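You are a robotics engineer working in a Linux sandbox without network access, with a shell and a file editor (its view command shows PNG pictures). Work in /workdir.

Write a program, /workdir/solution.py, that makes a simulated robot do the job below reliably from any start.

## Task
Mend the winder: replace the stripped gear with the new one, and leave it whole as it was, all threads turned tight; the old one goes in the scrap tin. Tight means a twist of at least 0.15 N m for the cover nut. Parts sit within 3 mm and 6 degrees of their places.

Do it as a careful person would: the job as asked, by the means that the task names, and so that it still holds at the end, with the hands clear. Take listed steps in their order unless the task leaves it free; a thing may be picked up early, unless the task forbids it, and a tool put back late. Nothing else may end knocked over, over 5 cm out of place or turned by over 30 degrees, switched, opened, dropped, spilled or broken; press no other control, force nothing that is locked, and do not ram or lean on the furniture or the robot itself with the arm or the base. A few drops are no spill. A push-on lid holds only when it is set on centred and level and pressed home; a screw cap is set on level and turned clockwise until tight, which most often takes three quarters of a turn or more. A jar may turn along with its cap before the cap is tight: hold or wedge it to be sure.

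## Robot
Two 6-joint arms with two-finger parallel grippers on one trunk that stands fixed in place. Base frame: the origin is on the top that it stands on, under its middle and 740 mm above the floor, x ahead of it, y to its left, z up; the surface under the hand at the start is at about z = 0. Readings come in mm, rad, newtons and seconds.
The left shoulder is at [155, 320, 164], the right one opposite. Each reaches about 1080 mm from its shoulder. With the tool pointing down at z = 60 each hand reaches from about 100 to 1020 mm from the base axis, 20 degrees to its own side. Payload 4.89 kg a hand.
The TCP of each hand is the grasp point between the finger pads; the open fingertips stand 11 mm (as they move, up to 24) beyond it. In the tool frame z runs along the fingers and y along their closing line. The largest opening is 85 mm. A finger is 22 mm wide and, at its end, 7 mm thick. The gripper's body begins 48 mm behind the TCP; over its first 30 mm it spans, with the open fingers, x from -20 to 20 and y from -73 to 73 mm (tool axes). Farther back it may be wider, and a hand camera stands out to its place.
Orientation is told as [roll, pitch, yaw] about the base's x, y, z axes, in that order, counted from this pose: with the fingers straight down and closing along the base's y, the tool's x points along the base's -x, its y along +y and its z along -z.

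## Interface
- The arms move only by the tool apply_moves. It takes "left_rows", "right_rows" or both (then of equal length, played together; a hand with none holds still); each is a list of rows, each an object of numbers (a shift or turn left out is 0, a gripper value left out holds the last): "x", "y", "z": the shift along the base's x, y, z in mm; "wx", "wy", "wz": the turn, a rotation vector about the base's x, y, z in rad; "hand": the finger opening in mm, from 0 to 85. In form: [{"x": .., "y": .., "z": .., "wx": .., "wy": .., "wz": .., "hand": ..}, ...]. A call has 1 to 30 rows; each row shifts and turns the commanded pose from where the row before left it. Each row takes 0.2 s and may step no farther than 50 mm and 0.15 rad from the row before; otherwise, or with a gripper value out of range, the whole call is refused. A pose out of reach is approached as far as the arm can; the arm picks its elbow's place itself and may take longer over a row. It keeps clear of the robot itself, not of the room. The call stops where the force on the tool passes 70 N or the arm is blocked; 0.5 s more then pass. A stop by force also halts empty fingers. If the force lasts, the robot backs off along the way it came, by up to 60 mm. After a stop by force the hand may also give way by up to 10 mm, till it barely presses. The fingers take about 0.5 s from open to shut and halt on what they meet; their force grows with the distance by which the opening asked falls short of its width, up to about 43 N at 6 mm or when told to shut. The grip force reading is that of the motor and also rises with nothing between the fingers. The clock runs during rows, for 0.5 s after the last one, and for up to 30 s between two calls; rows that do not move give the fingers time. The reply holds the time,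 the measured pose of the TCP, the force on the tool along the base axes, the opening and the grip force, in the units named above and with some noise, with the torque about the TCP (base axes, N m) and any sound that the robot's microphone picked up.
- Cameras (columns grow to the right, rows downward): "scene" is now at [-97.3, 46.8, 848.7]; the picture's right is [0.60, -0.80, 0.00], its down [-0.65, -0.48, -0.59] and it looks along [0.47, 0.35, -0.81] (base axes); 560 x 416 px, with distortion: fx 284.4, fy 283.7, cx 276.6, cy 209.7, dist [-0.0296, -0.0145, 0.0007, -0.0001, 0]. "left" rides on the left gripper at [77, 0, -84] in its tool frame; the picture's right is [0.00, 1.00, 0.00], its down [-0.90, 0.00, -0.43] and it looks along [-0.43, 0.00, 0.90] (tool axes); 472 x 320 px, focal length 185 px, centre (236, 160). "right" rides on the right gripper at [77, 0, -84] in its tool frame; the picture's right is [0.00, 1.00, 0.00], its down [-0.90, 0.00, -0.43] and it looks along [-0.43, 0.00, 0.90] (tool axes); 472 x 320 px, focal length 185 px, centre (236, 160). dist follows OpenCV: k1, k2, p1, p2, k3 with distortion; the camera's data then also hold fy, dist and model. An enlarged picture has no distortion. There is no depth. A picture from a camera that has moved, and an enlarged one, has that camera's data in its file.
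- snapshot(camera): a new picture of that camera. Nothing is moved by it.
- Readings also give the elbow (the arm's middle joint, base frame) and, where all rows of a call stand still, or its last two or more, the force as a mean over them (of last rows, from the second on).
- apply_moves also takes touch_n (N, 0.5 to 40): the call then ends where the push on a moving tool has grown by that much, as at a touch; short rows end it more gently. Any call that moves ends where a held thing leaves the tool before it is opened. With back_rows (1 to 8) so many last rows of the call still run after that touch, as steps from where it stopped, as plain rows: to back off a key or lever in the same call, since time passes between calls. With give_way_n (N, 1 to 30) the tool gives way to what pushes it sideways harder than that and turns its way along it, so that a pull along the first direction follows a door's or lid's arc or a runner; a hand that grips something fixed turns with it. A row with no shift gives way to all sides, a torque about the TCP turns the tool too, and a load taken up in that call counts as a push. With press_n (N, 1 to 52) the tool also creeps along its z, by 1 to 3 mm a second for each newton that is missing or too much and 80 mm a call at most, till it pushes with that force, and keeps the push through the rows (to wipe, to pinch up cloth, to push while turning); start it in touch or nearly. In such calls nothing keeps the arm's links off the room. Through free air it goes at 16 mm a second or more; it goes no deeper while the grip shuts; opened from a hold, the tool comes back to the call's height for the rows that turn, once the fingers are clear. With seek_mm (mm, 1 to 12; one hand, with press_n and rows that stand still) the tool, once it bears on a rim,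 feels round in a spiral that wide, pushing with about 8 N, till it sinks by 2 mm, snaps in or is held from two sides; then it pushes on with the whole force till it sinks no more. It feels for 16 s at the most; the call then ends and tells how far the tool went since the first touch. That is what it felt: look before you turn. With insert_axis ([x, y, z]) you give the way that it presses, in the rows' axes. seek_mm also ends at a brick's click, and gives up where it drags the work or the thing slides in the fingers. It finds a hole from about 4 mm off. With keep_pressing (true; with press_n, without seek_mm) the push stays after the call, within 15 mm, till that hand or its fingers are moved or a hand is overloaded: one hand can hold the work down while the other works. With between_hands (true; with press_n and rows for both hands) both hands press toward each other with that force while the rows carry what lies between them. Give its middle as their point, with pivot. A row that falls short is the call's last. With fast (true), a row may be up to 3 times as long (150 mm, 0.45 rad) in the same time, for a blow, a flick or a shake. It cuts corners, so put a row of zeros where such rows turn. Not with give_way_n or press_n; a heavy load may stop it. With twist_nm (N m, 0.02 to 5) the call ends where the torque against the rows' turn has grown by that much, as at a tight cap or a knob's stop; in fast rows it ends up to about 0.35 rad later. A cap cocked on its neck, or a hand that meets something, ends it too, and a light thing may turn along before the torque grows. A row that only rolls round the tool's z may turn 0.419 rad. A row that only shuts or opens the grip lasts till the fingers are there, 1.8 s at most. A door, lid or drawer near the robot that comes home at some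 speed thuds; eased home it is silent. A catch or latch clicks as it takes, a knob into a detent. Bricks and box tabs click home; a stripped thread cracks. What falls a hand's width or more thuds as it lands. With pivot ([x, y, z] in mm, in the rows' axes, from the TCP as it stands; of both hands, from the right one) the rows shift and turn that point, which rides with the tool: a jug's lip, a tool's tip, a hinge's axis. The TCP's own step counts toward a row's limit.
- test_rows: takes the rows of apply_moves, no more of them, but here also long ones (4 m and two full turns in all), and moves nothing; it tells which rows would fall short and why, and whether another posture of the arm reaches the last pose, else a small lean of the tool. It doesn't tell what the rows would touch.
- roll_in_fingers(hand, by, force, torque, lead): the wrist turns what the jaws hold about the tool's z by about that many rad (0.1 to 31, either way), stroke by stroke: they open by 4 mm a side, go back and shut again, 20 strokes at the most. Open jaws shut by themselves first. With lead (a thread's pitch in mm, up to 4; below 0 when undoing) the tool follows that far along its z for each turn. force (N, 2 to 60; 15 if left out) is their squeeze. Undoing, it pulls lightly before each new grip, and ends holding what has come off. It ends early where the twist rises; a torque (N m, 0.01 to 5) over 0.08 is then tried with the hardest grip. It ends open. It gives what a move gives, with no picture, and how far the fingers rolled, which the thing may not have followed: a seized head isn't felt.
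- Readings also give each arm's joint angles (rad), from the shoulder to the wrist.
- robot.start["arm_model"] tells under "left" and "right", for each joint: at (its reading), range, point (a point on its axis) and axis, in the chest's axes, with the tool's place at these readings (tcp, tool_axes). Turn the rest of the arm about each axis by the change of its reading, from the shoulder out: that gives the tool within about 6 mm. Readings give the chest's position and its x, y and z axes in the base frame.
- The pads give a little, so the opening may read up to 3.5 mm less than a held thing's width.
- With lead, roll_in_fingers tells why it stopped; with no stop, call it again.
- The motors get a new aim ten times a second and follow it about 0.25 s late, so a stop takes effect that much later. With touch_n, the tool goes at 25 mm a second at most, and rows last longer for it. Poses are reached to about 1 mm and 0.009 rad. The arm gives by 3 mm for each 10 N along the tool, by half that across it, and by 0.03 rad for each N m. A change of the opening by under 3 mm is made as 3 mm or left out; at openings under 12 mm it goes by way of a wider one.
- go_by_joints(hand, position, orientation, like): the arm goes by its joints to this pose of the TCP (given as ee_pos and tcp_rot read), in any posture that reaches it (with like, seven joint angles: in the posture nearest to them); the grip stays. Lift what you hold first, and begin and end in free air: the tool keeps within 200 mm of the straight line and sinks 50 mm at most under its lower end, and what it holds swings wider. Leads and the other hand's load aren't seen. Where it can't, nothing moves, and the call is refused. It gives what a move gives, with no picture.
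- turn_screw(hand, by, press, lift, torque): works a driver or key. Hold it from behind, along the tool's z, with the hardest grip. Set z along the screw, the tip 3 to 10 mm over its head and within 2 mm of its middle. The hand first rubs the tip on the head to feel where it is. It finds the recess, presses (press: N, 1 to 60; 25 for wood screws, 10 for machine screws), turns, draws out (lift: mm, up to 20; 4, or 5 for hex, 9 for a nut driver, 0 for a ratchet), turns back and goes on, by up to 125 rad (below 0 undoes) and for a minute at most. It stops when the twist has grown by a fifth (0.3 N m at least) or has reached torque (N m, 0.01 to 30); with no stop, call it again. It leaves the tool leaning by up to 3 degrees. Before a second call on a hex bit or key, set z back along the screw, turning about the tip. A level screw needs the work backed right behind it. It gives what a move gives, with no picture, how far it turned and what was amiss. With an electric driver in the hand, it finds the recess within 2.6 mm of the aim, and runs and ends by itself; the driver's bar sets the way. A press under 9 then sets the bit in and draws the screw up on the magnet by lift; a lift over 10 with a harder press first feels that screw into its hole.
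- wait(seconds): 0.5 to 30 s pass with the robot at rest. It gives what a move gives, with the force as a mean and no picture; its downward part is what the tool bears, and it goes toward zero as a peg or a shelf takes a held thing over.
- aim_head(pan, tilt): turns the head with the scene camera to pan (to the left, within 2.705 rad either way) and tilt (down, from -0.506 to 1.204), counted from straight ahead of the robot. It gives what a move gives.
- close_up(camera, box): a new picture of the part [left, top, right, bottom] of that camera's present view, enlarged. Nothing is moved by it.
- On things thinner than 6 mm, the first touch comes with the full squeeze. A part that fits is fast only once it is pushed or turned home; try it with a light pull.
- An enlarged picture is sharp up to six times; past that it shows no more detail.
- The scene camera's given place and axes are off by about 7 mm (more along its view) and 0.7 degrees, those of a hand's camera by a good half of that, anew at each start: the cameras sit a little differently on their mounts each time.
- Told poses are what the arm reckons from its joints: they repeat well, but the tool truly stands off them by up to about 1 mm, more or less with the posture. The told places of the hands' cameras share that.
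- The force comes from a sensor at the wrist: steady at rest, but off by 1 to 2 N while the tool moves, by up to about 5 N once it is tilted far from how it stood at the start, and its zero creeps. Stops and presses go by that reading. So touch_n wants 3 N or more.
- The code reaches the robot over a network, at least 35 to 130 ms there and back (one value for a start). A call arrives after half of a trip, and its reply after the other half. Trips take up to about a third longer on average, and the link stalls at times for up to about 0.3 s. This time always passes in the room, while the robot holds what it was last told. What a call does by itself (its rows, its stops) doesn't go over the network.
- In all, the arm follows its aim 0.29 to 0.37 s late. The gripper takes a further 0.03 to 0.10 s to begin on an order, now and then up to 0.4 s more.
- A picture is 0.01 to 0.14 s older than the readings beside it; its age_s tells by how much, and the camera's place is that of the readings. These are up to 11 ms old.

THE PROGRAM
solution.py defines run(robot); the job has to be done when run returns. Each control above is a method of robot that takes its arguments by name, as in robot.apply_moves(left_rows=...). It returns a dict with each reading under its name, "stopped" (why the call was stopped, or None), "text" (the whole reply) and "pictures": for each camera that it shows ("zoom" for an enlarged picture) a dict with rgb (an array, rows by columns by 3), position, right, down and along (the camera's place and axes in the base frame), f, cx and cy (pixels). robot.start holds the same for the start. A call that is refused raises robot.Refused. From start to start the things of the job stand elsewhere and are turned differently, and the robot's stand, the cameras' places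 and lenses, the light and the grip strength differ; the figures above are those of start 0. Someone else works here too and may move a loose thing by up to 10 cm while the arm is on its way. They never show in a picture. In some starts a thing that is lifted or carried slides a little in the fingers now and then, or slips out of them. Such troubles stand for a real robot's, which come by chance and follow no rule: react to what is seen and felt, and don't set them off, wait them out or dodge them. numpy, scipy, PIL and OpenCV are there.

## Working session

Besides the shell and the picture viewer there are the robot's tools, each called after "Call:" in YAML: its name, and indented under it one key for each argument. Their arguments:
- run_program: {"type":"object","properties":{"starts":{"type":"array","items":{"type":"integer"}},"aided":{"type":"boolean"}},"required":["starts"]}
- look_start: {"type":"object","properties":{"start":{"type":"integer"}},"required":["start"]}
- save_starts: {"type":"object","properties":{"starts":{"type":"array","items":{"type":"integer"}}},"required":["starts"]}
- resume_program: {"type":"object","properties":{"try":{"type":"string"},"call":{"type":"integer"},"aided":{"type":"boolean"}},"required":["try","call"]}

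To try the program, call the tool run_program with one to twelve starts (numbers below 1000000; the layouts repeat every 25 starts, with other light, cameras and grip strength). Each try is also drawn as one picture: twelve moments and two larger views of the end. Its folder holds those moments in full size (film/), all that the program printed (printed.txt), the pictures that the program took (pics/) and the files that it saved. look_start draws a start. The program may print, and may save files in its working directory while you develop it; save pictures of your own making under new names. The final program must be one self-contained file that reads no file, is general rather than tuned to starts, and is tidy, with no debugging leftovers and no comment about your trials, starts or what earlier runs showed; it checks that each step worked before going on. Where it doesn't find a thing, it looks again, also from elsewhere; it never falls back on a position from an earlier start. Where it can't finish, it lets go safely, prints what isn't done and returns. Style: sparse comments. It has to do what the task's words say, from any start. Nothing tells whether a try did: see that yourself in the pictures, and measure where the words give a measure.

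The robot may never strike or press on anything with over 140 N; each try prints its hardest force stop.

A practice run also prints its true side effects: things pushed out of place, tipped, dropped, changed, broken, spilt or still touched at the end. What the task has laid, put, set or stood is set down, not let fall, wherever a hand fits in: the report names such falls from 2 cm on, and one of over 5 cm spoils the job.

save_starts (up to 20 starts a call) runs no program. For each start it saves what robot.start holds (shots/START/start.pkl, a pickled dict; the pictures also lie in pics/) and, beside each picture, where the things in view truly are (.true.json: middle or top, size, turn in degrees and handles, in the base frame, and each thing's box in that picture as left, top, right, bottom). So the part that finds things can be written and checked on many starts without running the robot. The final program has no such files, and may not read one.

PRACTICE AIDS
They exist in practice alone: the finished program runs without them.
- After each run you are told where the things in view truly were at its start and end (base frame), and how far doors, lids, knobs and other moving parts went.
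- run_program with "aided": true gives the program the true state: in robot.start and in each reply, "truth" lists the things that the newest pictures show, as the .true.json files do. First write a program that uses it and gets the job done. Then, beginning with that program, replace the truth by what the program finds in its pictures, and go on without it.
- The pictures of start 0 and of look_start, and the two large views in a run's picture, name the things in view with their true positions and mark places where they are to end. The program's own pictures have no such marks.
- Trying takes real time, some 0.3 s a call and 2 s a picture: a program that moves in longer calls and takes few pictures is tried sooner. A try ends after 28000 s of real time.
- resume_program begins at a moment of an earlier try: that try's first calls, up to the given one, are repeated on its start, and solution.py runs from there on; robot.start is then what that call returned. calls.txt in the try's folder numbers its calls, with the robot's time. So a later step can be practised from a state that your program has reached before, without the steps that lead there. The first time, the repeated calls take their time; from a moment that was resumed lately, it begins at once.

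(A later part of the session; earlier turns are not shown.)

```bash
        """Finds a part that is not where it was: first from above its last place, then from the lookouts."""
        if part.local is not None:
            last = part.frame[:3, 3] * (1, 1, 0)
            for height, yaw, radius in ((170, yaw_of(self.hand.aim), 130), (240, QUARTER, 220), (240, -QUARTER, 220)):
                self.look_down_on(last, height + (part is self.winder) * 50, yaw)
                if part.on is self.winder and not part.lost:
                    views = [self.look()]
                    if (self.sight(self.winder, views) or self.find(self.winder, views, last, 200)) and self.sight(part):
                        return
                if self.find(part, [self.look()], last, radius):
                    return
        for lookout in LOOKOUTS:
            if self.find(part, [self.look_out(*lookout)], lookout, 380):
                return
        raise Snag(f"the {part.name} was not found")
E
python3 - <<'E'
s=open('/workdir/dev/p1.py').read()
s=s.replace('''self.told = pose(picture["position"], np.column_stack([picture[k] for k in ("right", "down", "along")]))''','self.told = camera_frame(picture)')
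s=s.replace('''class View:''','''def camera_frame(picture):
    axes = np.column_stack([picture[k] for k in ("right", "down", "along")])
    return pose(picture["position"], Rotation.from_matrix(axes).as_matrix())


class View:''')
open('/workdir/dev/p1.py','w').write(s)
E
cat > dev/p5.py <<'E'


# The job

LEAD = PITCH / (2 * math.pi)
THREAD = 6.7
LIGHT_GRIP, FREE_GRIP = 23.0, 34.0
TIGHT = 0.3
NUDGES = [(0.0, 0.0)] + [(r * math.cos(a), r * math.sin(a)) for r, n in ((0.9, 4), (1.8, 8)) for a in np.arange(n) * 2 * math.pi / n]


class Mender(Bench):
    def grasps(self, part, yaw):
        """(cost, hand pose in the part's frame) for the ways to grip it."""
        turns = np.arange(-5, 7) * math.pi / 6 if part.round else (0.0, math.pi)
        pitches = (0.0,) if part.on is self.winder else (0.0, 0.15, -0.15, 0.3, -0.3, 0.45, -0.45)
        for by in turns:
            for pitch in pitches:
                tips = flat(*part.pinch + UP * 7 * abs(math.sin(pitch)), yaw + by) @ pose(axes=turn((0, pitch, 0)))
                yield 0.3 * abs(by), tips @ flat(-4 * np.sign(pitch), 0, fingertip(part.width))

    def line_up(self, part, yaw, only=False):
        """Brings the open fingers over the part and watches that it is really there; returns the grip's pose."""
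        rise = part.height - part.pinch[2] + 12
        for _ in range(5):
            frame = part.frame
            goals = [(cost, frame @ grasp) for cost, grasp in self.grasps(part, yaw) if not (only and cost)]
            goal = self.approach(goals, rise, part.width + 20, part)
            for _ in range(2):
                if not self.sight(part):
                    self.locate(part)
                    break
                shift = apart(part.frame, frame)
                goal = pose(goal[:3, 3] + (part.frame - frame)[:3, 3], goal[:3, :3]) if part.round else part.frame @ np.linalg.inv(frame) @ goal
                frame = part.frame
                if shift > 8:
                    break
                self.hand.settle(raised(goal, rise))
                self.hand.play([STILL])
            else:
                if shift < 1:
                    return goal
        raise Snag(f"the {part.name} did not stay put")

    def close_on(self, part, goal):
        hand = self.hand
        hand.settle(raised(goal, hand.aim[2, 3] - goal[2, 3]))
        if hand.feel(goal[2, 3] - hand.aim[2, 3], 5):
            raise Snag(f"the fingers met something over the {part.name}")
        hand.settle(goal)
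        hand.grip(0)
        if abs(hand.gap - part.width) > 2.5:
            raise Snag(f"the fingers did not get the {part.name}")

    def hold(self, part):
        """Notes that the part now rides in the fingers, which have centred it between them."""
        part.place(part.frame, self.hand)
        part.local[1, 3] -= put(part.local, part.pinch)[1]
        self.hand.load = part

    def check_hold(self, part):
        """Measures how the part lies in the fingers, for it may have slid."""
        view = self.look(part)
        hand = view.tool @ FLIP
        centre = pose(put(part.local, part.pinch))
        offset = np.linalg.inv(centre) @ part.local
        form = moved(part.held_form, offset)
        spread = [3, 0.4, 3, 0.003, 0.02, 0.3 if part in self.nuts else 0 if part.round else 0.04]
        starts = [flat(x, 0, z) for x, z in ((0, 0), (2.5, 0), (-2.5, 0), (5, 0), (-5, 0))]
        if part in self.nuts:
            starts = [start @ flat(0, 0, 0, by) for start in starts for by in (0, 0.21, -0.21)]
        tries = [fit(form, hand @ centre @ start, [view], spread, (2.5, 2, 1.5, 1, 1)) for start in starts]
        frame, share, _ = max(tries, key=lambda t: t[1] - 0.01 * apart(t[0], hand @ centre))
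        if share > 0.45:
            part.local = np.linalg.inv(hand) @ frame @ offset
        return share > 0.45

    def take(self, part):
        """Gets the part into the fingers, off its seat if it is there, and lifts it."""
        if part.lost:
            self.locate(part)
        seated = part.on is self.winder and np.linalg.norm((part.local - part.seat)[:2, 3]) < 4
        yaw = -QUARTER if part is self.core else QUARTER
        if part.round and part is not self.core:
            yaw = (yaw + yaw_of(self.winder.frame) if seated else yaw_of(self.hand.aim)) - yaw_of(part.frame)
        goal = self.line_up(part, yaw, seated and part is self.core)
        if seated and part in self.nuts:
            self.unscrew(part, goal)
        else:
            self.close_on(part, goal)
            if seated and part is self.core:
                self.pull_core()
            else:
                self.hold(part)
        lift = part.seat[2, 3] + part.entry + 10 - part.frame[2, 3] if seated else 20
        if self.hand.feel(max(lift, 1), 8):
            self.let_go()
            raise Snag(f"the {part.name} is stuck")

    def pull_core(self):
        """Pulls the core off while the right hand holds the winder down by the cover's tab."""
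        hand, helper = self.hand, self.helper
        grip = np.linalg.inv(hand.frame) @ self.core.frame
        press = self.cover.frame @ pose((0, -7, 23), turn((0.55, 0, 0))) @ flat(0, 0, fingertip(0))
        back = raised(press, 12) @ flat(0, 0, 90)
        self.approach([(0, back)], opening=0, arm=helper)
        try:
            helper.move([raised(press, 12)], step=30)
            if not helper.feel(-18, 5):
                raise Snag("the right hand did not find the cover's tab")
            helper.play([{"z": -5.0}, STILL], free=False)
            start = hand.frame[2, 3]
            for _ in range(6):
                up, down = [{"z": 2.0}] * 2, [{"z": -1.2}] * 2
                reply = self.robot.apply_moves(left_rows=up, right_rows=down)
                hand.follow(reply, up, False), helper.follow(reply, down, False)
                if "pop" in reply["text"] or (hand.frame[2, 3] > start + 6 and abs(hand.read("force")[2]) < 4):
                    break
                if reply["stopped"]:
                    raise Snag("the core does not come off")
            else:
                raise Snag("the core does not come off")
            self.core.on, self.core.local, hand.load = hand, grip, self.core
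        finally:
            if hand.load is None:
                hand.grip(self.core.width + 14)
            helper.play([{"z": max(0.0, raised(press, 12)[2, 3] - helper.aim[2, 3])}], free=False)
            helper.move([back], step=30)
            self.approach([(0, flat(380, -340, SAFE_HEIGHT))], arm=helper)

    def sweep(self, goal):
        """The wrist readings between which the hand can roll at this pose."""
        hand, now = self.hand, self.hand.wrist_at(goal)
        inward = (hand.foot - goal[:2, 3]) / np.linalg.norm(hand.foot - goal[:2, 3])
        goal, ends = pose(goal[:3, 3] + (*inward * 4, 0), goal[:3, :3]), []
        for way in (-1, 1):
            whole = hand.wrist_limit - 0.03 - way * now
            for span in np.arange(whole, 0, -0.25):
                n = math.ceil(span / 0.25)
                if hand.can_reach([goal @ flat(0, 0, 0, way * span * k / n) for k in range(n + 1)]):
                    ends.append(now + way * (span if span == whole else span - 0.1))
                    break
            else:
                ends.append(now)
        if ends[1] - ends[0] < 0.8:
            raise Snag("the wrist has no room to turn the nut")
        return ends

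    def roll(self, to, opening=None, lead=0.0, step=0.41, **options):
        """Rolls the wrist to a reading, following the thread by `lead`; returns the angle and whether it was stopped."""
        before = self.hand.wrist
        n = max(1, math.ceil(abs(to - before) / step))
        rows = [{"wz": float(to - before) / n, "z": float(to - before) / n * lead}] * n
        stopped = self.hand.play([{"hand": opening}] * (opening is not None) + rows, free=not lead, **options)
        return self.hand.wrist - before, stopped

    def unscrew(self, nut, goal):
        hand = self.hand
        low, high = self.sweep(goal)
        self.roll(low)
        self.close_on(nut, pose(goal[:3, 3], turn(UP * yaw_of(hand.aim))))
        stiff = True
        while nut.local[2, 3] < nut.seat[2, 3] + THREAD + 3:
            angle, stopped = self.roll(high, 0 if stiff else LIGHT_GRIP, LEAD)
            if stopped or abs(hand.gap - nut.width) > 3:
                raise Snag("the nut did not turn")
            nut.local = raised(nut.local, angle * LEAD)
            stiff = abs(hand.read("moment")[2]) > 0.12
            if nut.local[2, 3] > nut.seat[2, 3] + THREAD - 2.5:
                grip = np.linalg.inv(hand.frame) @ nut.frame
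                if not hand.feel(5, 5, free=False):
                    nut.on, nut.local, hand.load = hand, flat(*grip[:3, 3], math.pi / 10), nut
                    hand.grip(0)
                    return
            self.roll(low, FREE_GRIP)
        raise Snag("the nut does not come off")

    def let_go(self, on=None):
        hand, part = self.hand, self.hand.load
        part.place(part.frame, on)
        hand.load = None
        hand.grip(part.width + 14)
        hand.lift(part.height - part.pinch[2] + 14)

    def set_down(self, part, goal, floor):
        """Lowers the part from over the goal till it bears, and lets go if that is on the floor."""
        touched = self.hand.feel(goal[2, 3] - self.hand.aim[2, 3] - 8)
        if not touched or abs(put(part.frame, part.points)[:, 2].min() - floor) > 6:
            raise Snag(f"the {part.name} did not come to stand")
        self.let_go()
        part.place(flat(*part.frame[:2, 3], floor, yaw_of(part.frame)))

    def parking(self, part):
        """Free places on the table for the part, near the hand and well within its reach."""
        steps = np.arange(-400, 401, 20.0)
        spots = np.stack(np.meshgrid(steps, steps), -1).reshape(-1, 2) + self.winder.frame[:2, 3]
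        things = np.vstack([put(other.frame, other.points) for other in self.known(part)] + [self.table.points])
        tall = things[things[:, 2] > 60]
        gap, tall_gap = (cKDTree(points[:, :2]).query(spots)[0] - part.radius for points in (things, tall))
        reach = np.linalg.norm(spots - self.hand.foot, axis=1)
        usable = (self.table.room_at(spots) > part.radius + 10) & (gap > 25) & (reach > 290) & (reach < 640) & (spots[:, 0] > 130)
        cost = np.linalg.norm(spots - self.hand.aim[:2, 3], axis=1) / 100 + np.maximum(0, 50 - gap) / 15 + np.maximum(0, 80 - tall_gap) / 30
        if part is self.core:
            cost += np.maximum(0, 90 - gap) / 30
        order = [i for i in np.argsort(cost) if usable[i]]
        return [(cost[i], spots[i]) for i in order[:12] + order[12:100:8]]

    def park(self, part):
        self.check_hold(part)
        loose = np.linalg.inv(part.local)
        goals = [(cost + 0.3 * abs(by), flat(*spot, 0, yaw_of(part.frame) + by) @ loose)
                 for cost, spot in self.parking(part) for by in np.arange(-3, 4) * math.pi / 4]
        self.set_down(part, self.approach(goals, 14), 0.0)
        if not self.sight(part):
            self.locate(part)

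    def clear_away(self, part):
        if part.lost:
            self.locate(part)
        if part.on is not None:
            if self.hand.load is not part:
                self.take(part)
            self.park(part)

    def in_tin(self, part):
        x, y, _ = put(np.linalg.inv(self.tin.frame), part.frame[:3, 3])
        return abs(x) < 40 and abs(y) < 30

    def scrap(self):
        gear, hand = self.old, self.hand
        if hand.load is not gear:
            self.take(gear)
        self.check_hold(gear)
        for _ in range(4):
            tin, goals = self.tin.frame, []
            out = (tin[:2, 3] - hand.foot) / np.linalg.norm(tin[:2, 3] - hand.foot)
            for lean in (0.0, 0.15, 0.3, 0.45):
                for by in np.arange(-3, 5) * math.pi / 4:
                    axes = turn((-out[1] * lean, out[0] * lean, 0)) @ turn(UP * (yaw_of(gear.frame) + by))
                    at = pose((*tin[:2, 3] + out * 8 * (lean > 0), 4 - (gear.points @ axes[2]).min()), axes)
                    goals.append((0.0, at @ np.linalg.inv(gear.local)))
            goal = self.approach(goals, 36)
            if all(self.sight(self.tin) and hand.play([STILL] * 2) is False for _ in range(2)):
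                if apart(tin, self.tin.frame) < 6:
                    break
            else:
                self.locate(self.tin)
        else:
            raise Snag("the tin did not stay put")
        self.set_down(gear, goal, 4.0)
        gear.place(gear.frame, self.tin)

    def offer(self, part, goal, bearing, slack):
        """Lowers the held part onto its pin, feeling about, till it bears no more than `bearing` over its seat."""
        hand, height = self.hand, part.entry + 4
        for nudge in NUDGES:
            hand.settle(pose(goal[:3, 3] + (*nudge, height), goal[:3, :3]))
            touched = hand.feel(bearing - height - 5, free=False)
            height = hand.frame[2, 3] - goal[2, 3]
            if touched and height < bearing + slack:
                return
            if not touched:
                break
            height += 2.5
            hand.play([{"z": 2.5}], free=False)
        raise Snag(f"the {part.name} did not go onto its place")

    def bring(self, part, yaw):
        """Holds the part over its seat and measures both; returns the hand's pose that would seat it."""
        hand, winder = self.hand, self.winder
        if hand.load is not part:
            self.take(part)
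        if tilt_of(part.local) > 0.1:
            self.park(part)
            self.take(part)
        for _ in range(4):
            turns = [0.0]
            if part.round and part is not self.core:
                turns = yaw + yaw_of(part.local) + np.arange(-5, 7) * math.pi / 6
            seats = [part.seat @ flat(0, 0, 0, by) for by in turns]
            goals = [winder.frame @ seat @ np.linalg.inv(part.local) for seat in seats]
            costs = [0.5 * abs(wrapped(yaw_of(goal) - yaw_of(winder.frame) - yaw)) for goal in goals]
            goal = self.approach(zip(costs, goals), part.entry + 10)
            seat, before = next(seat for seat, other in zip(seats, goals) if other is goal), winder.frame
            if not self.sight(winder):
                self.locate(winder)
            elif apart(before, winder.frame) < 5:
                self.check_hold(part)
                return winder.frame @ seat @ np.linalg.inv(part.local)
        raise Snag("the winder did not stay put")

    def lay_in(self, part):
        self.offer(part, self.bring(part, QUARTER), 0.0, 3.0)
        self.let_go(self.winder)
        self.confirm(part)

    def confirm(self, part):
        part.local = part.seat @ flat(0, 0, 0, yaw_of(part.local) * part.round)
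        if not self.sight(part) or apart(part.local, part.seat) > 2.5:
            part.lost = True
            raise Snag(f"the {part.name} is not on its seat")

    def screw_on(self, nut):
        hand = self.hand
        goal = self.bring(nut, QUARTER)
        low, high = self.sweep(raised(goal, 0))
        axis = flat(*put(goal, nut.local[:3, 3]))

        def turned(frame, by):
            return axis @ flat(0, 0, by * LEAD, by) @ np.linalg.inv(axis) @ frame

        angle, _ = self.roll(high)
        self.offer(nut, raised(turned(goal, angle), -angle * LEAD), THREAD, 1.5)
        hand.play([{"z": -1.5}], free=False)
        span = min(high - low, 3.5)
        hand.play(rows_along([turned(hand.aim, -span * t) for t in np.linspace(0, 1, 26)]), free=False)
        if not hand.feel(4, 5, free=False):
            raise Snag("the nut did not catch its thread")
        nut.place(nut.frame, self.winder)
        hand.load, total = None, span
        while total < THREAD / LEAD + 12:
            hand.grip(FREE_GRIP)
            hand.settle(pose((*axis[:2, 3], hand.aim[2, 3]), turn(UP * yaw_of(hand.aim))))
            self.roll(high)
            angle, stopped = self.roll(low, LIGHT_GRIP, LEAD, twist_nm=0.2)
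            total -= angle
            if stopped or hand.read("moment")[2] > 0.15:
                break
        self.tighten(low, high)
        hand.grip(FREE_GRIP + 6)
        hand.lift(30)
        if total < THREAD / LEAD - 8:
            nut.local = raised(nut.seat, THREAD - total * LEAD)
            raise Snag("the nut jammed before it was down")
        self.confirm(nut)

    def tighten(self, low, high):
        hand = self.hand
        for _ in range(4):
            self.roll(min(high, max(hand.wrist, low + 2.0)), FREE_GRIP)
            zero = hand.read("moment")[2]
            hand.grip(0)
            while hand.wrist > low + 0.1:
                twist = hand.read("moment")[2] - zero
                if twist >= TIGHT:
                    return
                by = -0.06 if twist > 0.12 else -0.14
                hand.play([{"wz": by, "z": by * LEAD}, STILL, STILL], free=False)
        raise Snag("the nut does not get tight")

    def push_core_on(self):
        hand, core = self.hand, self.core
        goal = self.bring(core, -QUARTER)
        self.offer(core, goal, 5.0, 4.0)
        for force in (15, 30, 42, 52):
            hand.play([STILL] * 6, free=False, press_n=force)
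            hand.aim = hand.frame
            if "click" in hand.reply["text"]:
                break
        self.let_go(self.winder)
        self.confirm(core)

    def regroup(self, snag):
        """Gets the hand free after a step went wrong."""
        hand = self.hand
        if isinstance(snag, Slip):
            part, hand.load = hand.load, None
            part.place(part.frame)
            part.lost = True
        elif hand.load is None:
            hand.grip(min(85.0, max(hand.gap + 10, 40.0)))
        hand.aim = hand.frame
        hand.feel(min(40.0, max(1.0, SAFE_HEIGHT - hand.aim[2, 3])), 10)

    def attempt(self, step, *args):
        for left in range(5, -1, -1):
            try:
                return step(*args)
            except Snag as snag:
                print(f"Setback: {snag}.")
                if not left:
                    raise
                self.regroup(snag)

    def steps(self):
        far, near = self.nuts
        return [("look over the bench", self.survey), ("take the core off", self.clear_away, self.core),
                ("take the first nut off", self.clear_away, far), ("take the second nut off", self.clear_away, near),
                ("take the cover off", self.clear_away, self.cover), ("put the old gear in the tin", self.scrap),
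                ("fit the new gear", self.lay_in, self.new), ("put the cover on", self.lay_in, self.cover),
                ("tighten the first nut", self.screw_on, near), ("tighten the second nut", self.screw_on, far),
                ("push the core on", self.push_core_on)]


def run(robot):
    mender = Mender(robot)
    steps = mender.steps()
    try:
        mender.rest_helper()
        while steps:
            mender.attempt(*steps[0][1:])
            steps.pop(0)
        mender.hand.lift(100)
        print("The winder is mended.")
    except Snag as snag:
        print(f"Stopped, because {snag}. Not done: " + "; ".join(step[0] for step in steps) + ".")
E
python3 - <<'E'
s=open('/workdir/dev/p2.py').read()
a=s.index("def joined(");b=s.index("class Table")
s=s[:a]+'''def moved(form, frame):
    model = form.edges.copy()
    model[:, :3], model[:, 3:6] = put(frame, model[:, :3]), model[:, 3:6] @ frame[:3, :3].T
    return Shape(model, [put(frame, block) for block in form.blocks])


def joined(base, parts):
    """One shape of a base and the parts on their seats."""
    forms = [base] + [moved(part.form, part.seat) for part in parts]
    return shape([form.edges for form in forms], [block for form in forms for block in form.blocks])


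'''+s[b:]
open('/workdir/dev/p2.py','w').write(s)
E
cat > dev/build.py <<'E'
import sys
src=''.join(open(f'/workdir/dev/p{i}.py').read() for i in range(1,6))
open('/workdir/dev/sol.py','w').write(src)
if len(sys.argv)>1:
    src+='\nOPT=dict(%s)\n'%(','.join(sys.argv[2:]))+open('/workdir/dev/'+sys.argv[1]).read()
open('/workdir/solution.py','w').write(src)
compile(src,'solution.py','exec'); print(len(src.splitlines()),'lines')
E
cat > dev/tail.py <<'E'
import pickle, time, traceback
np.set_printoptions(precision=2,suppress=True,linewidth=220)
LOG=open('log.txt','w'); ST=dict(truth=None,clock=0,n=0,calls=0,tests=0,t0=time.time())
def log(*a): print('%6.1f c%d'%(ST['clock'],ST['calls']),*a,file=LOG,flush=True)
class Proxy:
    def __init__(s,r): s._r=r
    def __getattr__(s,k):
        f=getattr(s._r,k)
        if k in('start','Refused'): return f
        def g(**kw):
            r=f(**kw); ST['calls']+=1; ST['clock']=r.get('clock',ST['clock'])
            if r.get('truth') is not None and k in('snapshot','close_up'): ST['truth']=r['truth']
            if k in('snapshot','close_up'): ST['pic']=r['pictures']['zoom' if k=='close_up' else kw['camera']]
            if k=='test_rows':
                ST['tests']+=1
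                if 'every row is in reach' not in r['text']: log('      test',r['text'][:130].replace('\n',' '))
            if k=='apply_moves':
                sd='left' if 'left_rows' in kw else 'right'; rows=kw[sd+'_rows']
                ex=[l[:150] for l in r['text'].split('\n') if not l.startswith(('left_','right_','clock','chest','head pan','left joints','right joints','stopped in'))]
                log('      mv',sd[0],len(rows),{a:b for a,b in kw.items() if 'rows' not in a} or '','p',r[sd+'_ee_pos'],r[sd+'_tcp_rot'],'F',r[sd+'_force'],'Mz',r[sd+'_moment'][2],'g',r[sd+'_finger_gap'],(r['stopped'] or '')[10:75],ex or '')
            return r
        return g
NAMES={'winder':('ball winder',(0,-14.5,55.5)),'scrap tin':('scrap tin',(0,0,12)),'stripped gear':('stripped gear',(0,0,11)),'new gear':('gear',(0,0,11)),'cover':('gear cover',(0,17.4,11.5)),'nut':('cover nut',(0,0,10)),'core':('winding core',(0,0,39))}
def err(part):
    if part.local is None: return ''
    n,o=NAMES[part.name]; c=put(part.frame,o); out='at %s y%.0f t%.0f'%(part.frame[:3,3].round(1),np.degrees(yaw_of(part.frame)),np.degrees(tilt_of(part.frame)))
    ts=[t for t in ST['truth'] or [] if t['name']==n and 'centre' in t]
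    if ts:
        t=min(ts,key=lambda t:np.linalg.norm(t['centre']-c)); out+=' ERR %s true y%.0f t%.0f'%((c-t['centre']).round(1),t['yaw']+90,t['tilt'])
    return out
_fit=fit; FITS=[]
def fit(*a,**k):
    r=_fit(*a,**k); FITS.append((round(float(r[1]),2),round(float(r[2]),2))); return r
def wrap(cls,name,depth):
    f=getattr(cls,name)
    def g(self,*a,**k):
        part=next((x for x in a if isinstance(x,Part)),None); del FITS[:]
        if depth<2: log('  '*depth+'>',name,part.name if part else '')
        before=part.local.copy() if name=='check_hold' else None
        r=f(self,*a,**k)
        log('  '*depth+'<',name,part.name if part else '',r if isinstance(r,(bool,np.bool_,list)) else '',err(part) if part else '',sorted(FITS)[::-1][:3] if depth==2 else '',
            '' if before is None else 'd %s %s'%((part.local-before)[:3,3],np.degrees(Rotation.from_matrix(part.local[:3,:3]@before[:3,:3].T).as_rotvec()).round(1)))
        return r
    setattr(cls,name,g)
for n in('take','park','line_up','close_on','bring','offer','locate','pull_core','unscrew','tighten','sweep','regroup'): wrap(Mender,n,1)
for n in('sight','find','check_hold'): wrap(Mender,n,2)
_look=Mender.look
def look(self,part=None):
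    v=_look(self,part); ST['n']+=1
    pickle.dump(dict(pic=ST['pic'],tool=v.tool,gap=v.gap,gain=self.gain,mount=self.mount.copy(),truth=ST['truth'],part=part and self.parts.index(part),held=self.hand.load and self.parts.index(self.hand.load),
        frames=[None if p.local is None or p.lost else p.frame for p in self.parts]),open('v%03d_%s.pkl'%(ST['n'],part.name.split()[0] if part else 'all'),'wb'))
    log('    view',ST['n']); return v
Mender.look=look
def state(m):
    return dict(mount=m.mount,gain=m.gain,table=m.table and m.table.__dict__,eye=m.eye,load=m.hand.load and m.parts.index(m.hand.load),parts=[(None if p.on is None else 'hand' if p.on is m.hand else m.parts.index(p.on),p.local,p.lost) for p in m.parts])
def restore(m,s):
    m.mount[:]=s['mount']; m.gain=s['gain']; m.eye=s['eye']; m.table=Table.__new__(Table); m.table.__dict__=s['table']; m.hand.load=s['load'] and m.parts[s['load']]
    for p,(on,l,lost) in zip(m.parts,s['parts']): p.on=None if on is None else m.hand if on=='hand' else m.parts[on]; p.local=l; p.lost=lost
_att=Mender.attempt; _steps=Mender.steps
def attempt(self,step,*a):
    k=ST['step']=ST.get('step',OPT.get('first',0)-1)+1
    pickle.dump(state(self),open('state%d.pkl'%k,'wb'))
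    log('STEP',k,step.__name__,'real %.0f'%(time.time()-ST['t0'])); r=_att(self,step,*a)
    if step.__name__=='survey':
        log('mount',np.degrees(self.mount[:3]),self.mount[3:],'gain',self.gain,FITS[-1:]); [log('   ',p.name,err(p)) for p in(self.winder,self.new,self.tin)]
    return r
Mender.attempt=attempt
def steps(self):
    if 'STATE' in globals(): restore(self,pickle.loads(STATE))
    return _steps(self)[OPT.get('first',0):OPT.get('last',99)]
Mender.steps=steps
_rg=Mender.regroup
def regroup(self,snag): log('SNAG',snag); return _rg(self,snag)
Mender.regroup=regroup
_run=run
def run(robot):
    ST['truth']=robot.start.get('truth')
    if 'left' not in robot.start.get('pictures',{}): robot.start['pictures']=robot.snapshot(camera='left')['pictures']
    try: _run(Proxy(robot))
    except Exception: traceback.print_exc(limit=-4); print(traceback.format_exc()[-900:])
    print('t',ST['clock'],'real %.0f'%(time.time()-ST['t0']),'tests',ST['tests'],'views',ST['n'])
E
python3 dev/build.py tail.py last=1
cat > dev/t6.py <<'E'
from dv import *; import sol as M; from sol import *; import time
S={0:(310,250),1:(310,200),2:(260,250),4:(310,200)}
class R: pass
for s in S:
    r=R(); r.start=pickle.load(open(f'/workdir/shots/{s}/start.pkl','rb')); m=Mender(r)
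    ps=[p for f,p in load(f'010_start{s}/v00[1-8]*')]
    g=TABLE_COLOUR/np.median(ps[0]['rgb'][10:170,90:380].reshape(-1,3),axis=0)
    V=[View(p,m.mount,camera_frame(p)@np.linalg.inv(m.eye)@FLIP,85,g) for p in ps]
    fitted=[m.cover,*m.nuts,m.core]; whole=joined(WINDER,fitted); t=time.time()
    print(m.find(m.winder,V[:1],(300,200,0),300,whole),m.winder.frame[:3,3],time.time()-t)
    for p in [m.old,*fitted]: p.on,p.local=m.winder,p.seat
    t=time.time(); f,sh,_=fit(whole,m.winder.frame,V[:1]+V[2:],[20,20,0,0,0,.2],(12,*COARSE,1.2,1.2),mount=m.mount); m.winder.place(f); print(' ',f[:3,3],np.degrees(yaw_of(f)),sh,m.mount[3:],time.time()-t)
    for p in(m.new,m.tin): t=time.time(); print(' ',m.find(p,V[:1],f[:2,3],420),p.local is not None and p.frame[:3,3],time.time()-t)
    t=time.time(); m.map_table(V[:1]+V[2::2]); print('  table',len(m.table.points),time.time()-t)
    im=np.zeros((209,209,3),np.uint8); im[...,1]=np.minimum(m.table.room*4,255); c=((m.table.points[:,:2]-m.table.corner)/5).round().astype(int); im[c[:,0],c[:,1],2]=60+m.table.points[:,2]*.7
    m.hand.aim=m.core.frame
    for p,col in((m.core,(255,0,255)),(m.nuts[0],(255,255,255)),(m.nuts[1],(255,255,255)),(m.cover,(255,255,0))):
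        m.hand.aim=p.frame; sp=m.parking(p); p.place(flat(*sp[0][1])); print('  park',sp[0],len(sp))
    for p in m.known():
        c=((put(p.frame,p.points)[:,:2]-m.table.corner)/5).round().astype(int); im[c[:,0],c[:,1]]=(255,120,0)
    cv2.imwrite(f'/tmp/m{s}.png',cv2.resize(im,None,fx=2,fy=2,interpolation=0))
cv2.imwrite('/workdir/pics/a.png',np.hstack([cv2.imread(f'/tmp/m{s}.png') for s in S]))
t=time.time(); c=m.gauge(m.hand,40); print(len(hand_points(40)),time.time()-t); t=time.time(); print([c(flat(310,200,z)) for z in range(40,200,20)],time.time()-t)
E
python3 dev/t6.py
```

```text
1231 linesTraceback (most recent call last):
  File "/workdir/dev/t6.py", line 10, in <module>
    print(m.find(m.winder,V[:1],(300,200,0),300,whole),m.winder.frame[:3,3],time.time()-t)
                                                       ~~~~~~~~~~~~~~^^^^^^
TypeError: 'NoneType' object is not subscriptable
```

```bash
cd /workdir && wc -l dev/p*.py dev/tail.py dev/build.py && cat dev/p1.py
```

```text
  252 dev/p1.py
  137 dev/p2.py
  154 dev/p3.py
  199 dev/p4.py
  406 dev/p5.py
   14 dev/pm.py
   81 dev/tail.py
    7 dev/build.py
 1250 total
"""Mends the ball winder: the left hand takes it apart and rebuilds it, the right one holds it down."""
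import functools
import math
from collections import namedtuple

import cv2
import numpy as np
from scipy.spatial import ConvexHull, cKDTree
from scipy.spatial.transform import Rotation

UP = np.array([0.0, 0.0, 1.0])
DOWN = np.diag([-1.0, 1.0, -1.0])
QUARTER = math.pi / 2


# Frames

def turn(vector):
    return Rotation.from_rotvec(vector).as_matrix()


def pose(place=(0, 0, 0), axes=np.eye(3)):
    frame = np.eye(4)
    frame[:3, :3], frame[:3, 3] = axes, place
    return frame


def flat(x, y, z=0.0, yaw=0.0):
    return pose((x, y, z), turn(UP * yaw))


def put(frame, points):
    return np.asarray(points, float) @ frame[:3, :3].T + frame[:3, 3]


def yaw_of(frame):
    return math.atan2(frame[1, 0] - frame[0, 1], frame[0, 0] + frame[1, 1])


def tilt_of(frame):
    return math.acos(min(1.0, max(-1.0, frame[2, 2])))


# Shapes: edges to look for, and convex blocks that hide things and must not be hit

TEAL, RED, AMBER = (-1, 0.3, 0.7), (1, -1, 0), (1, 0, -1)
LIGHT, DARK, WHITE = (0.3, 0.35, 0.35), (-0.33, -0.33, -0.33), (0, 0.2, 0.8)
Shape = namedtuple("Shape", "edges blocks")


def edges(points, normals, tint, drop, blur):
    """Rows of: point, outward normal, colour weights, wall height under the point (-1: skip the near side), blur."""
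    n = len(points)
    return np.column_stack([points, normals, np.tile(tint, (n, 1)), np.full(n, drop), np.full(n, blur)])


def ring(radius, z, tint, at=(0, 0), drop=0.0, n=60, lobe=0.0, blur=0.0):
    a = np.arange(n) * 2 * np.pi / n
    r = radius + lobe * np.cos(10 * a)
    b = a + np.arctan(10 * lobe * np.sin(10 * a) / r)
    points = np.column_stack([at[0] + r * np.cos(a), at[1] + r * np.sin(a), np.full(n, z)])
    return edges(points, np.column_stack([np.cos(b), np.sin(b), np.zeros(n)]), tint, drop, blur)


def line(a, b, z, normal, tint, drop=0.0, n=30):
    return edges(np.linspace((*a, z), (*b, z), n), np.tile([*normal, 0], (n, 1)), tint, drop, 0.0)


def rectangle(x, y0, y1, z, tint, drop=0.0, n=30, corner=4.0):
    ends = [line((corner - x, y), (x - corner, y), z, (0, out), tint, drop, n) for y, out in ((y0, -1), (y1, 1))]
    sides = [line((out * x, y0 + corner), (out * x, y1 - corner), z, (out, 0), tint, drop, n) for out in (-1, 1)]
    return np.vstack(ends + sides)


def brick(xs, ys, zs):
    return np.array([(x, y, z) for x in xs for y in ys for z in zs], float)


def drum(radius, z0, z1, at=(0, 0), top=None):
    return np.vstack([ring(radius, z0, DARK, at, n=16)[:, :3], ring(top or radius, z1, DARK, at, n=16)[:, :3]])


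def shape(edge_sets, blocks):
    return Shape(np.vstack(edge_sets), blocks)


def fingertip(gap):
    """How far the fingertips stand beyond the TCP."""
    return math.sqrt(57.1 ** 2 - (gap / 2 - 4.9) ** 2) - 32.7


def finger_blocks(gap):
    g, t = gap / 2, fingertip(gap)
    links = [(11, [(g, t), (g + 7, t), (g + 7, t - 39), (g, t - 39)]),
             (8, [(g + 7, t - 10), (g + 12, t - 14), (g + 22, t - 44), (g + 22, t - 56), (g + 2, t - 56), (g + 2, t - 36)]),
             (19.5, [(g + 1, t - 47), (g + 14, t - 45), (g + 14, t - 57), (19, -82), (7, -76)]),
             (12, [(g + 14, t - 43), (g + 27, t - 43), (g + 36, -70), (g + 30, -85), (25, -85)])]
    blocks = [np.array([(x, side * y, z) for x in (-w, w) for y, z in corners]) for w, corners in links for side in (-1, 1)]
    return blocks + [brick((-20, 20), (-36, 36), (-56, -90))]


PAD_FRAME = pose(axes=np.array([[0, 0, 1], [1, 0, 0], [0, 1, 0.0]]))


def pad_edges(gap):
    g, t = gap / 2 + 0.3, fingertip(gap) - 2.1
    return np.vstack([edge for s in (-1, 1) for edge in (
        line((s * (g + 1.5), t), (s * (g + 5.3), t), 11, (0, 1), DARK, n=6),
        line((s * g, t - 3), (s * g, t - 30), -11, (-s, 0), DARK, n=10),
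        line((s * (g + 6.3), t - 2), (s * (g + 6.3), t - 10), 11, (s, 0), DARK, n=6))])


# Vision

MOUNT_SPREAD = np.array([0.012, 0.012, 0.012, 5, 5, 6])
TABLE_COLOUR = np.float32([150, 140, 115])


def camera_frame(picture):
    axes = np.column_stack([picture[k] for k in ("right", "down", "along")])
    return pose(picture["position"], Rotation.from_matrix(axes).as_matrix())


class View:
    """A picture with its camera; `roof` holds, for each pixel, the height under which things are hidden."""

    def __init__(self, picture, mount, tool, gap, gain=1.0):
        self.rgb = picture["rgb"] * np.float32(gain)
        self.soft = cv2.GaussianBlur(self.rgb, (0, 0), 0.8)
        self.told = camera_frame(picture)
        self.f = np.array([picture["f"], picture.get("fy", picture["f"])])
        self.centre = np.array([picture["cx"], picture["cy"]]) - 0.5
        self.tool, self.gap = tool, gap
        self.remount(mount)

    def remount(self, mount):
        frame = self.told @ pose(mount[3:], turn(mount[:3]))
        self.place, self.axes = frame[:3, 3], frame[:3, :3]
        self.open = np.full(self.rgb.shape[:2], -99, np.float32)
        self.roof = self.open.copy()
        for block in finger_blocks(self.gap):
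            self.paint(self.roof, put(self.tool, block), 999)

    @property
    def bare(self):
        """Mask of the pixels that look like the table."""
        ratio = np.log((self.soft + 4) / (TABLE_COLOUR + 4))
        return cv2.medianBlur(((np.ptp(ratio, axis=2) < 0.14) & (np.abs(ratio.mean(2) + 0.18) < 0.47)).astype(np.uint8), 3)

    def paint(self, canvas, points, value):
        if np.min((points - self.place) @ self.axes[:, 2]) > 1:
            corners = np.clip(self.project(points), -9000, 9000).round().astype(np.int32)
            cv2.fillConvexPoly(canvas, cv2.convexHull(corners), float(value))

    def roof_with(self, blocks):
        roof = self.open.copy()
        for block in sorted(blocks, key=lambda b: b[:, 2].min()):
            self.paint(roof, block, block[:, 2].min())
        return np.maximum(roof, self.roof)

    def project(self, points):
        q = (points - self.place) @ self.axes
        return q[..., :2] / np.maximum(q[..., 2:], 1.0) * self.f + self.centre

    def hit(self, pixels, z):
        q = (np.asarray(pixels, float) - self.centre) / self.f
        ray = np.concatenate([q, np.ones_like(q[..., :1])], -1) @ self.axes.T
        return self.place + ray * (z - self.place[2]) / np.minimum(ray[..., 2:], -1e-3)


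def sample(image, pixels, border=None):
    p = pixels.astype(np.float32)
    if border is None:
        return cv2.remap(image, p[..., 0], p[..., 1], cv2.INTER_LINEAR, borderMode=cv2.BORDER_REPLICATE)
    return cv2.remap(image, p[..., 0], p[..., 1], cv2.INTER_NEAREST, borderValue=border)


def outline(model, frame, view):
    """The edge points as this view sees them: world points, pixels, outward pixel normals, px per mm, usable."""
    points, normals, drop = put(frame, model[:, :3]), model[:, 3:6] @ frame[:3, :3].T, model[:, 9]
    facing = np.sum((view.place - points) * normals, 1) > 0
    points = points - np.outer(facing * np.maximum(drop, 0), frame[:3, 2])
    uv = view.project(points)
    along = view.project(points + np.cross(frame[:3, 2], normals) * 0.2) - uv
    across = along[:, ::-1] * (1, -1) / (np.linalg.norm(along, axis=1, keepdims=True) + 1e-9)
    across *= np.sign(np.sum((view.project(points + normals * 0.2) - uv) * across, 1))[:, None]
    scale = view.f[0] / np.maximum((points - view.place) @ view.axes[:, 2], 1)
    return points, uv, across, scale, ~(facing & (drop < 0))


def match(model, frame, view, roof, reach):
    """Looks across each model edge for the picture's edge: points, slopes, misses (mm), weights, in sight, px per mm."""
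    points, uv, across, scale, usable = outline(model, frame, view)
    blur = model[:, 10] * scale
    wide = blur > 0
    span = np.maximum(reach * scale, 2.0)
    step = np.maximum(np.maximum(span / 12, 0.5), blur / 4)
    offsets = step[:, None] * np.arange(-16, 17)
    probe = uv[:, None] + offsets[..., None] * across[:, None]
    side = (across[:, ::-1] * (-1, 1) * np.maximum(blur / 2, 0.5)[:, None])[:, None]
    colour = np.mean([sample(view.soft, probe + k * side) for k in (-2, -1, 0, 1, 2)], 0)
    profile = np.einsum("nkc,nc->nk", colour, model[:, 6:9]).astype(np.float32)
    if wide.any():
        profile[wide] = cv2.GaussianBlur(profile[wide], (0, 1), 3)
    level = put(frame, model[:, :3])[:, 2:] - 1
    beside = uv[:, None] + ((2 + scale * 0.7 + blur)[:, None] * (-1, 0, 1))[..., None] * across[:, None]
    usable &= (sample(roof, beside, 999) < level).all(1)
    clear = sample(roof, probe, 999) < level
    fall, offsets = profile[:, :-2] - profile[:, 2:], offsets[:, 2:-2]
    peak = fall[:, 1:-1] >= np.maximum(fall[:, :-2], fall[:, 2:])
    peak &= (np.abs(offsets) <= span[:, None]) & clear[:, :-4] & clear[:, 4:]
    best = np.argmax(np.where(peak, fall[:, 1:-1] * (1 - 0.4 * (offsets / span[:, None]) ** 2), -1), 1)
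    i = np.arange(len(uv))
    a, b, c = fall[i, best], fall[i, best + 1], fall[i, best + 2]
    shift = offsets[i, best] + step * np.clip(0.5 * (a - c) / np.minimum(a - 2 * b + c, -1e-6), -1, 1)
    strength = peak[i, best] * b / np.where(wide, 0.6, np.minimum(2 * step, 2.5))
    q = (points - view.place) @ view.axes
    slope = np.column_stack([across, -np.sum(across * q[:, :2], 1) / np.maximum(q[:, 2], 1)]) @ view.axes.T
    weight = usable * (strength > 2) * np.minimum(strength / 8, 1) * np.minimum(scale / 1.5, 1) ** 2 / (1 + model[:, 10])
    return points, slope, shift / scale, weight, usable, scale


def fit(form, frame, views, spread, reaches, others=(), mount=None):
    """Moves the frame within `spread` (mm and rad, own axes), and the camera mount if given, till the edges agree.

    Returns the frame, the share of the edges in sight that were found, and the share that is in sight."""
    moved = np.zeros(12) if mount is None else np.r_[np.zeros(6), mount]
    prior = 1 / np.maximum(np.r_[spread, MOUNT_SPREAD * (mount is not None)], 1e-6) ** 2
    for reach in reaches:
        rows, blocks = [], [put(frame, block) for block in form.blocks] + list(others)
        for view in views:
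            sights = [(form.edges, frame, view.roof_with(blocks), 1)]
            if mount is not None:
                sights.append((pad_edges(view.gap), view.tool @ PAD_FRAME, view.open, 0))
            for model, at, roof, own in sights:
                points, slope, miss, weight, usable, scale = match(model, at, view, roof, reach)
                of_frame = np.hstack([slope @ at[:3, :3], np.cross(points - at[:3, 3], slope) @ at[:3, :3]])
                of_camera = -np.hstack([np.cross(points - view.place, slope) @ view.axes, slope @ view.axes])
                rows.append((np.hstack([of_frame * own, of_camera]), miss, weight, usable, scale))
        slopes, miss, weight, seen, scale = map(np.concatenate, zip(*rows))
        step = np.zeros(12)
        for width in (reach, reach / 2, reach / 3, reach / 4):
            w = weight / (1 + ((miss - slopes @ step) / width) ** 2) ** 2 / max(0.7, reach / 3) ** 2
            step = np.linalg.solve((slopes.T * w) @ slopes + np.diag(prior), (slopes.T * w) @ miss - prior * moved)
        moved += step
        frame = frame @ pose(step[:3], turn(step[3:6]))
        if mount is not None:
            mount[:] = moved[6:]
            for view in views:
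                view.remount(mount)
    found = (weight > 0) & (np.abs(miss - slopes @ step) < np.maximum(0.6 * reaches[-1], 0.6 / scale))
    return frame, found.sum() / max(seen.sum(), 1), seen.mean()
```

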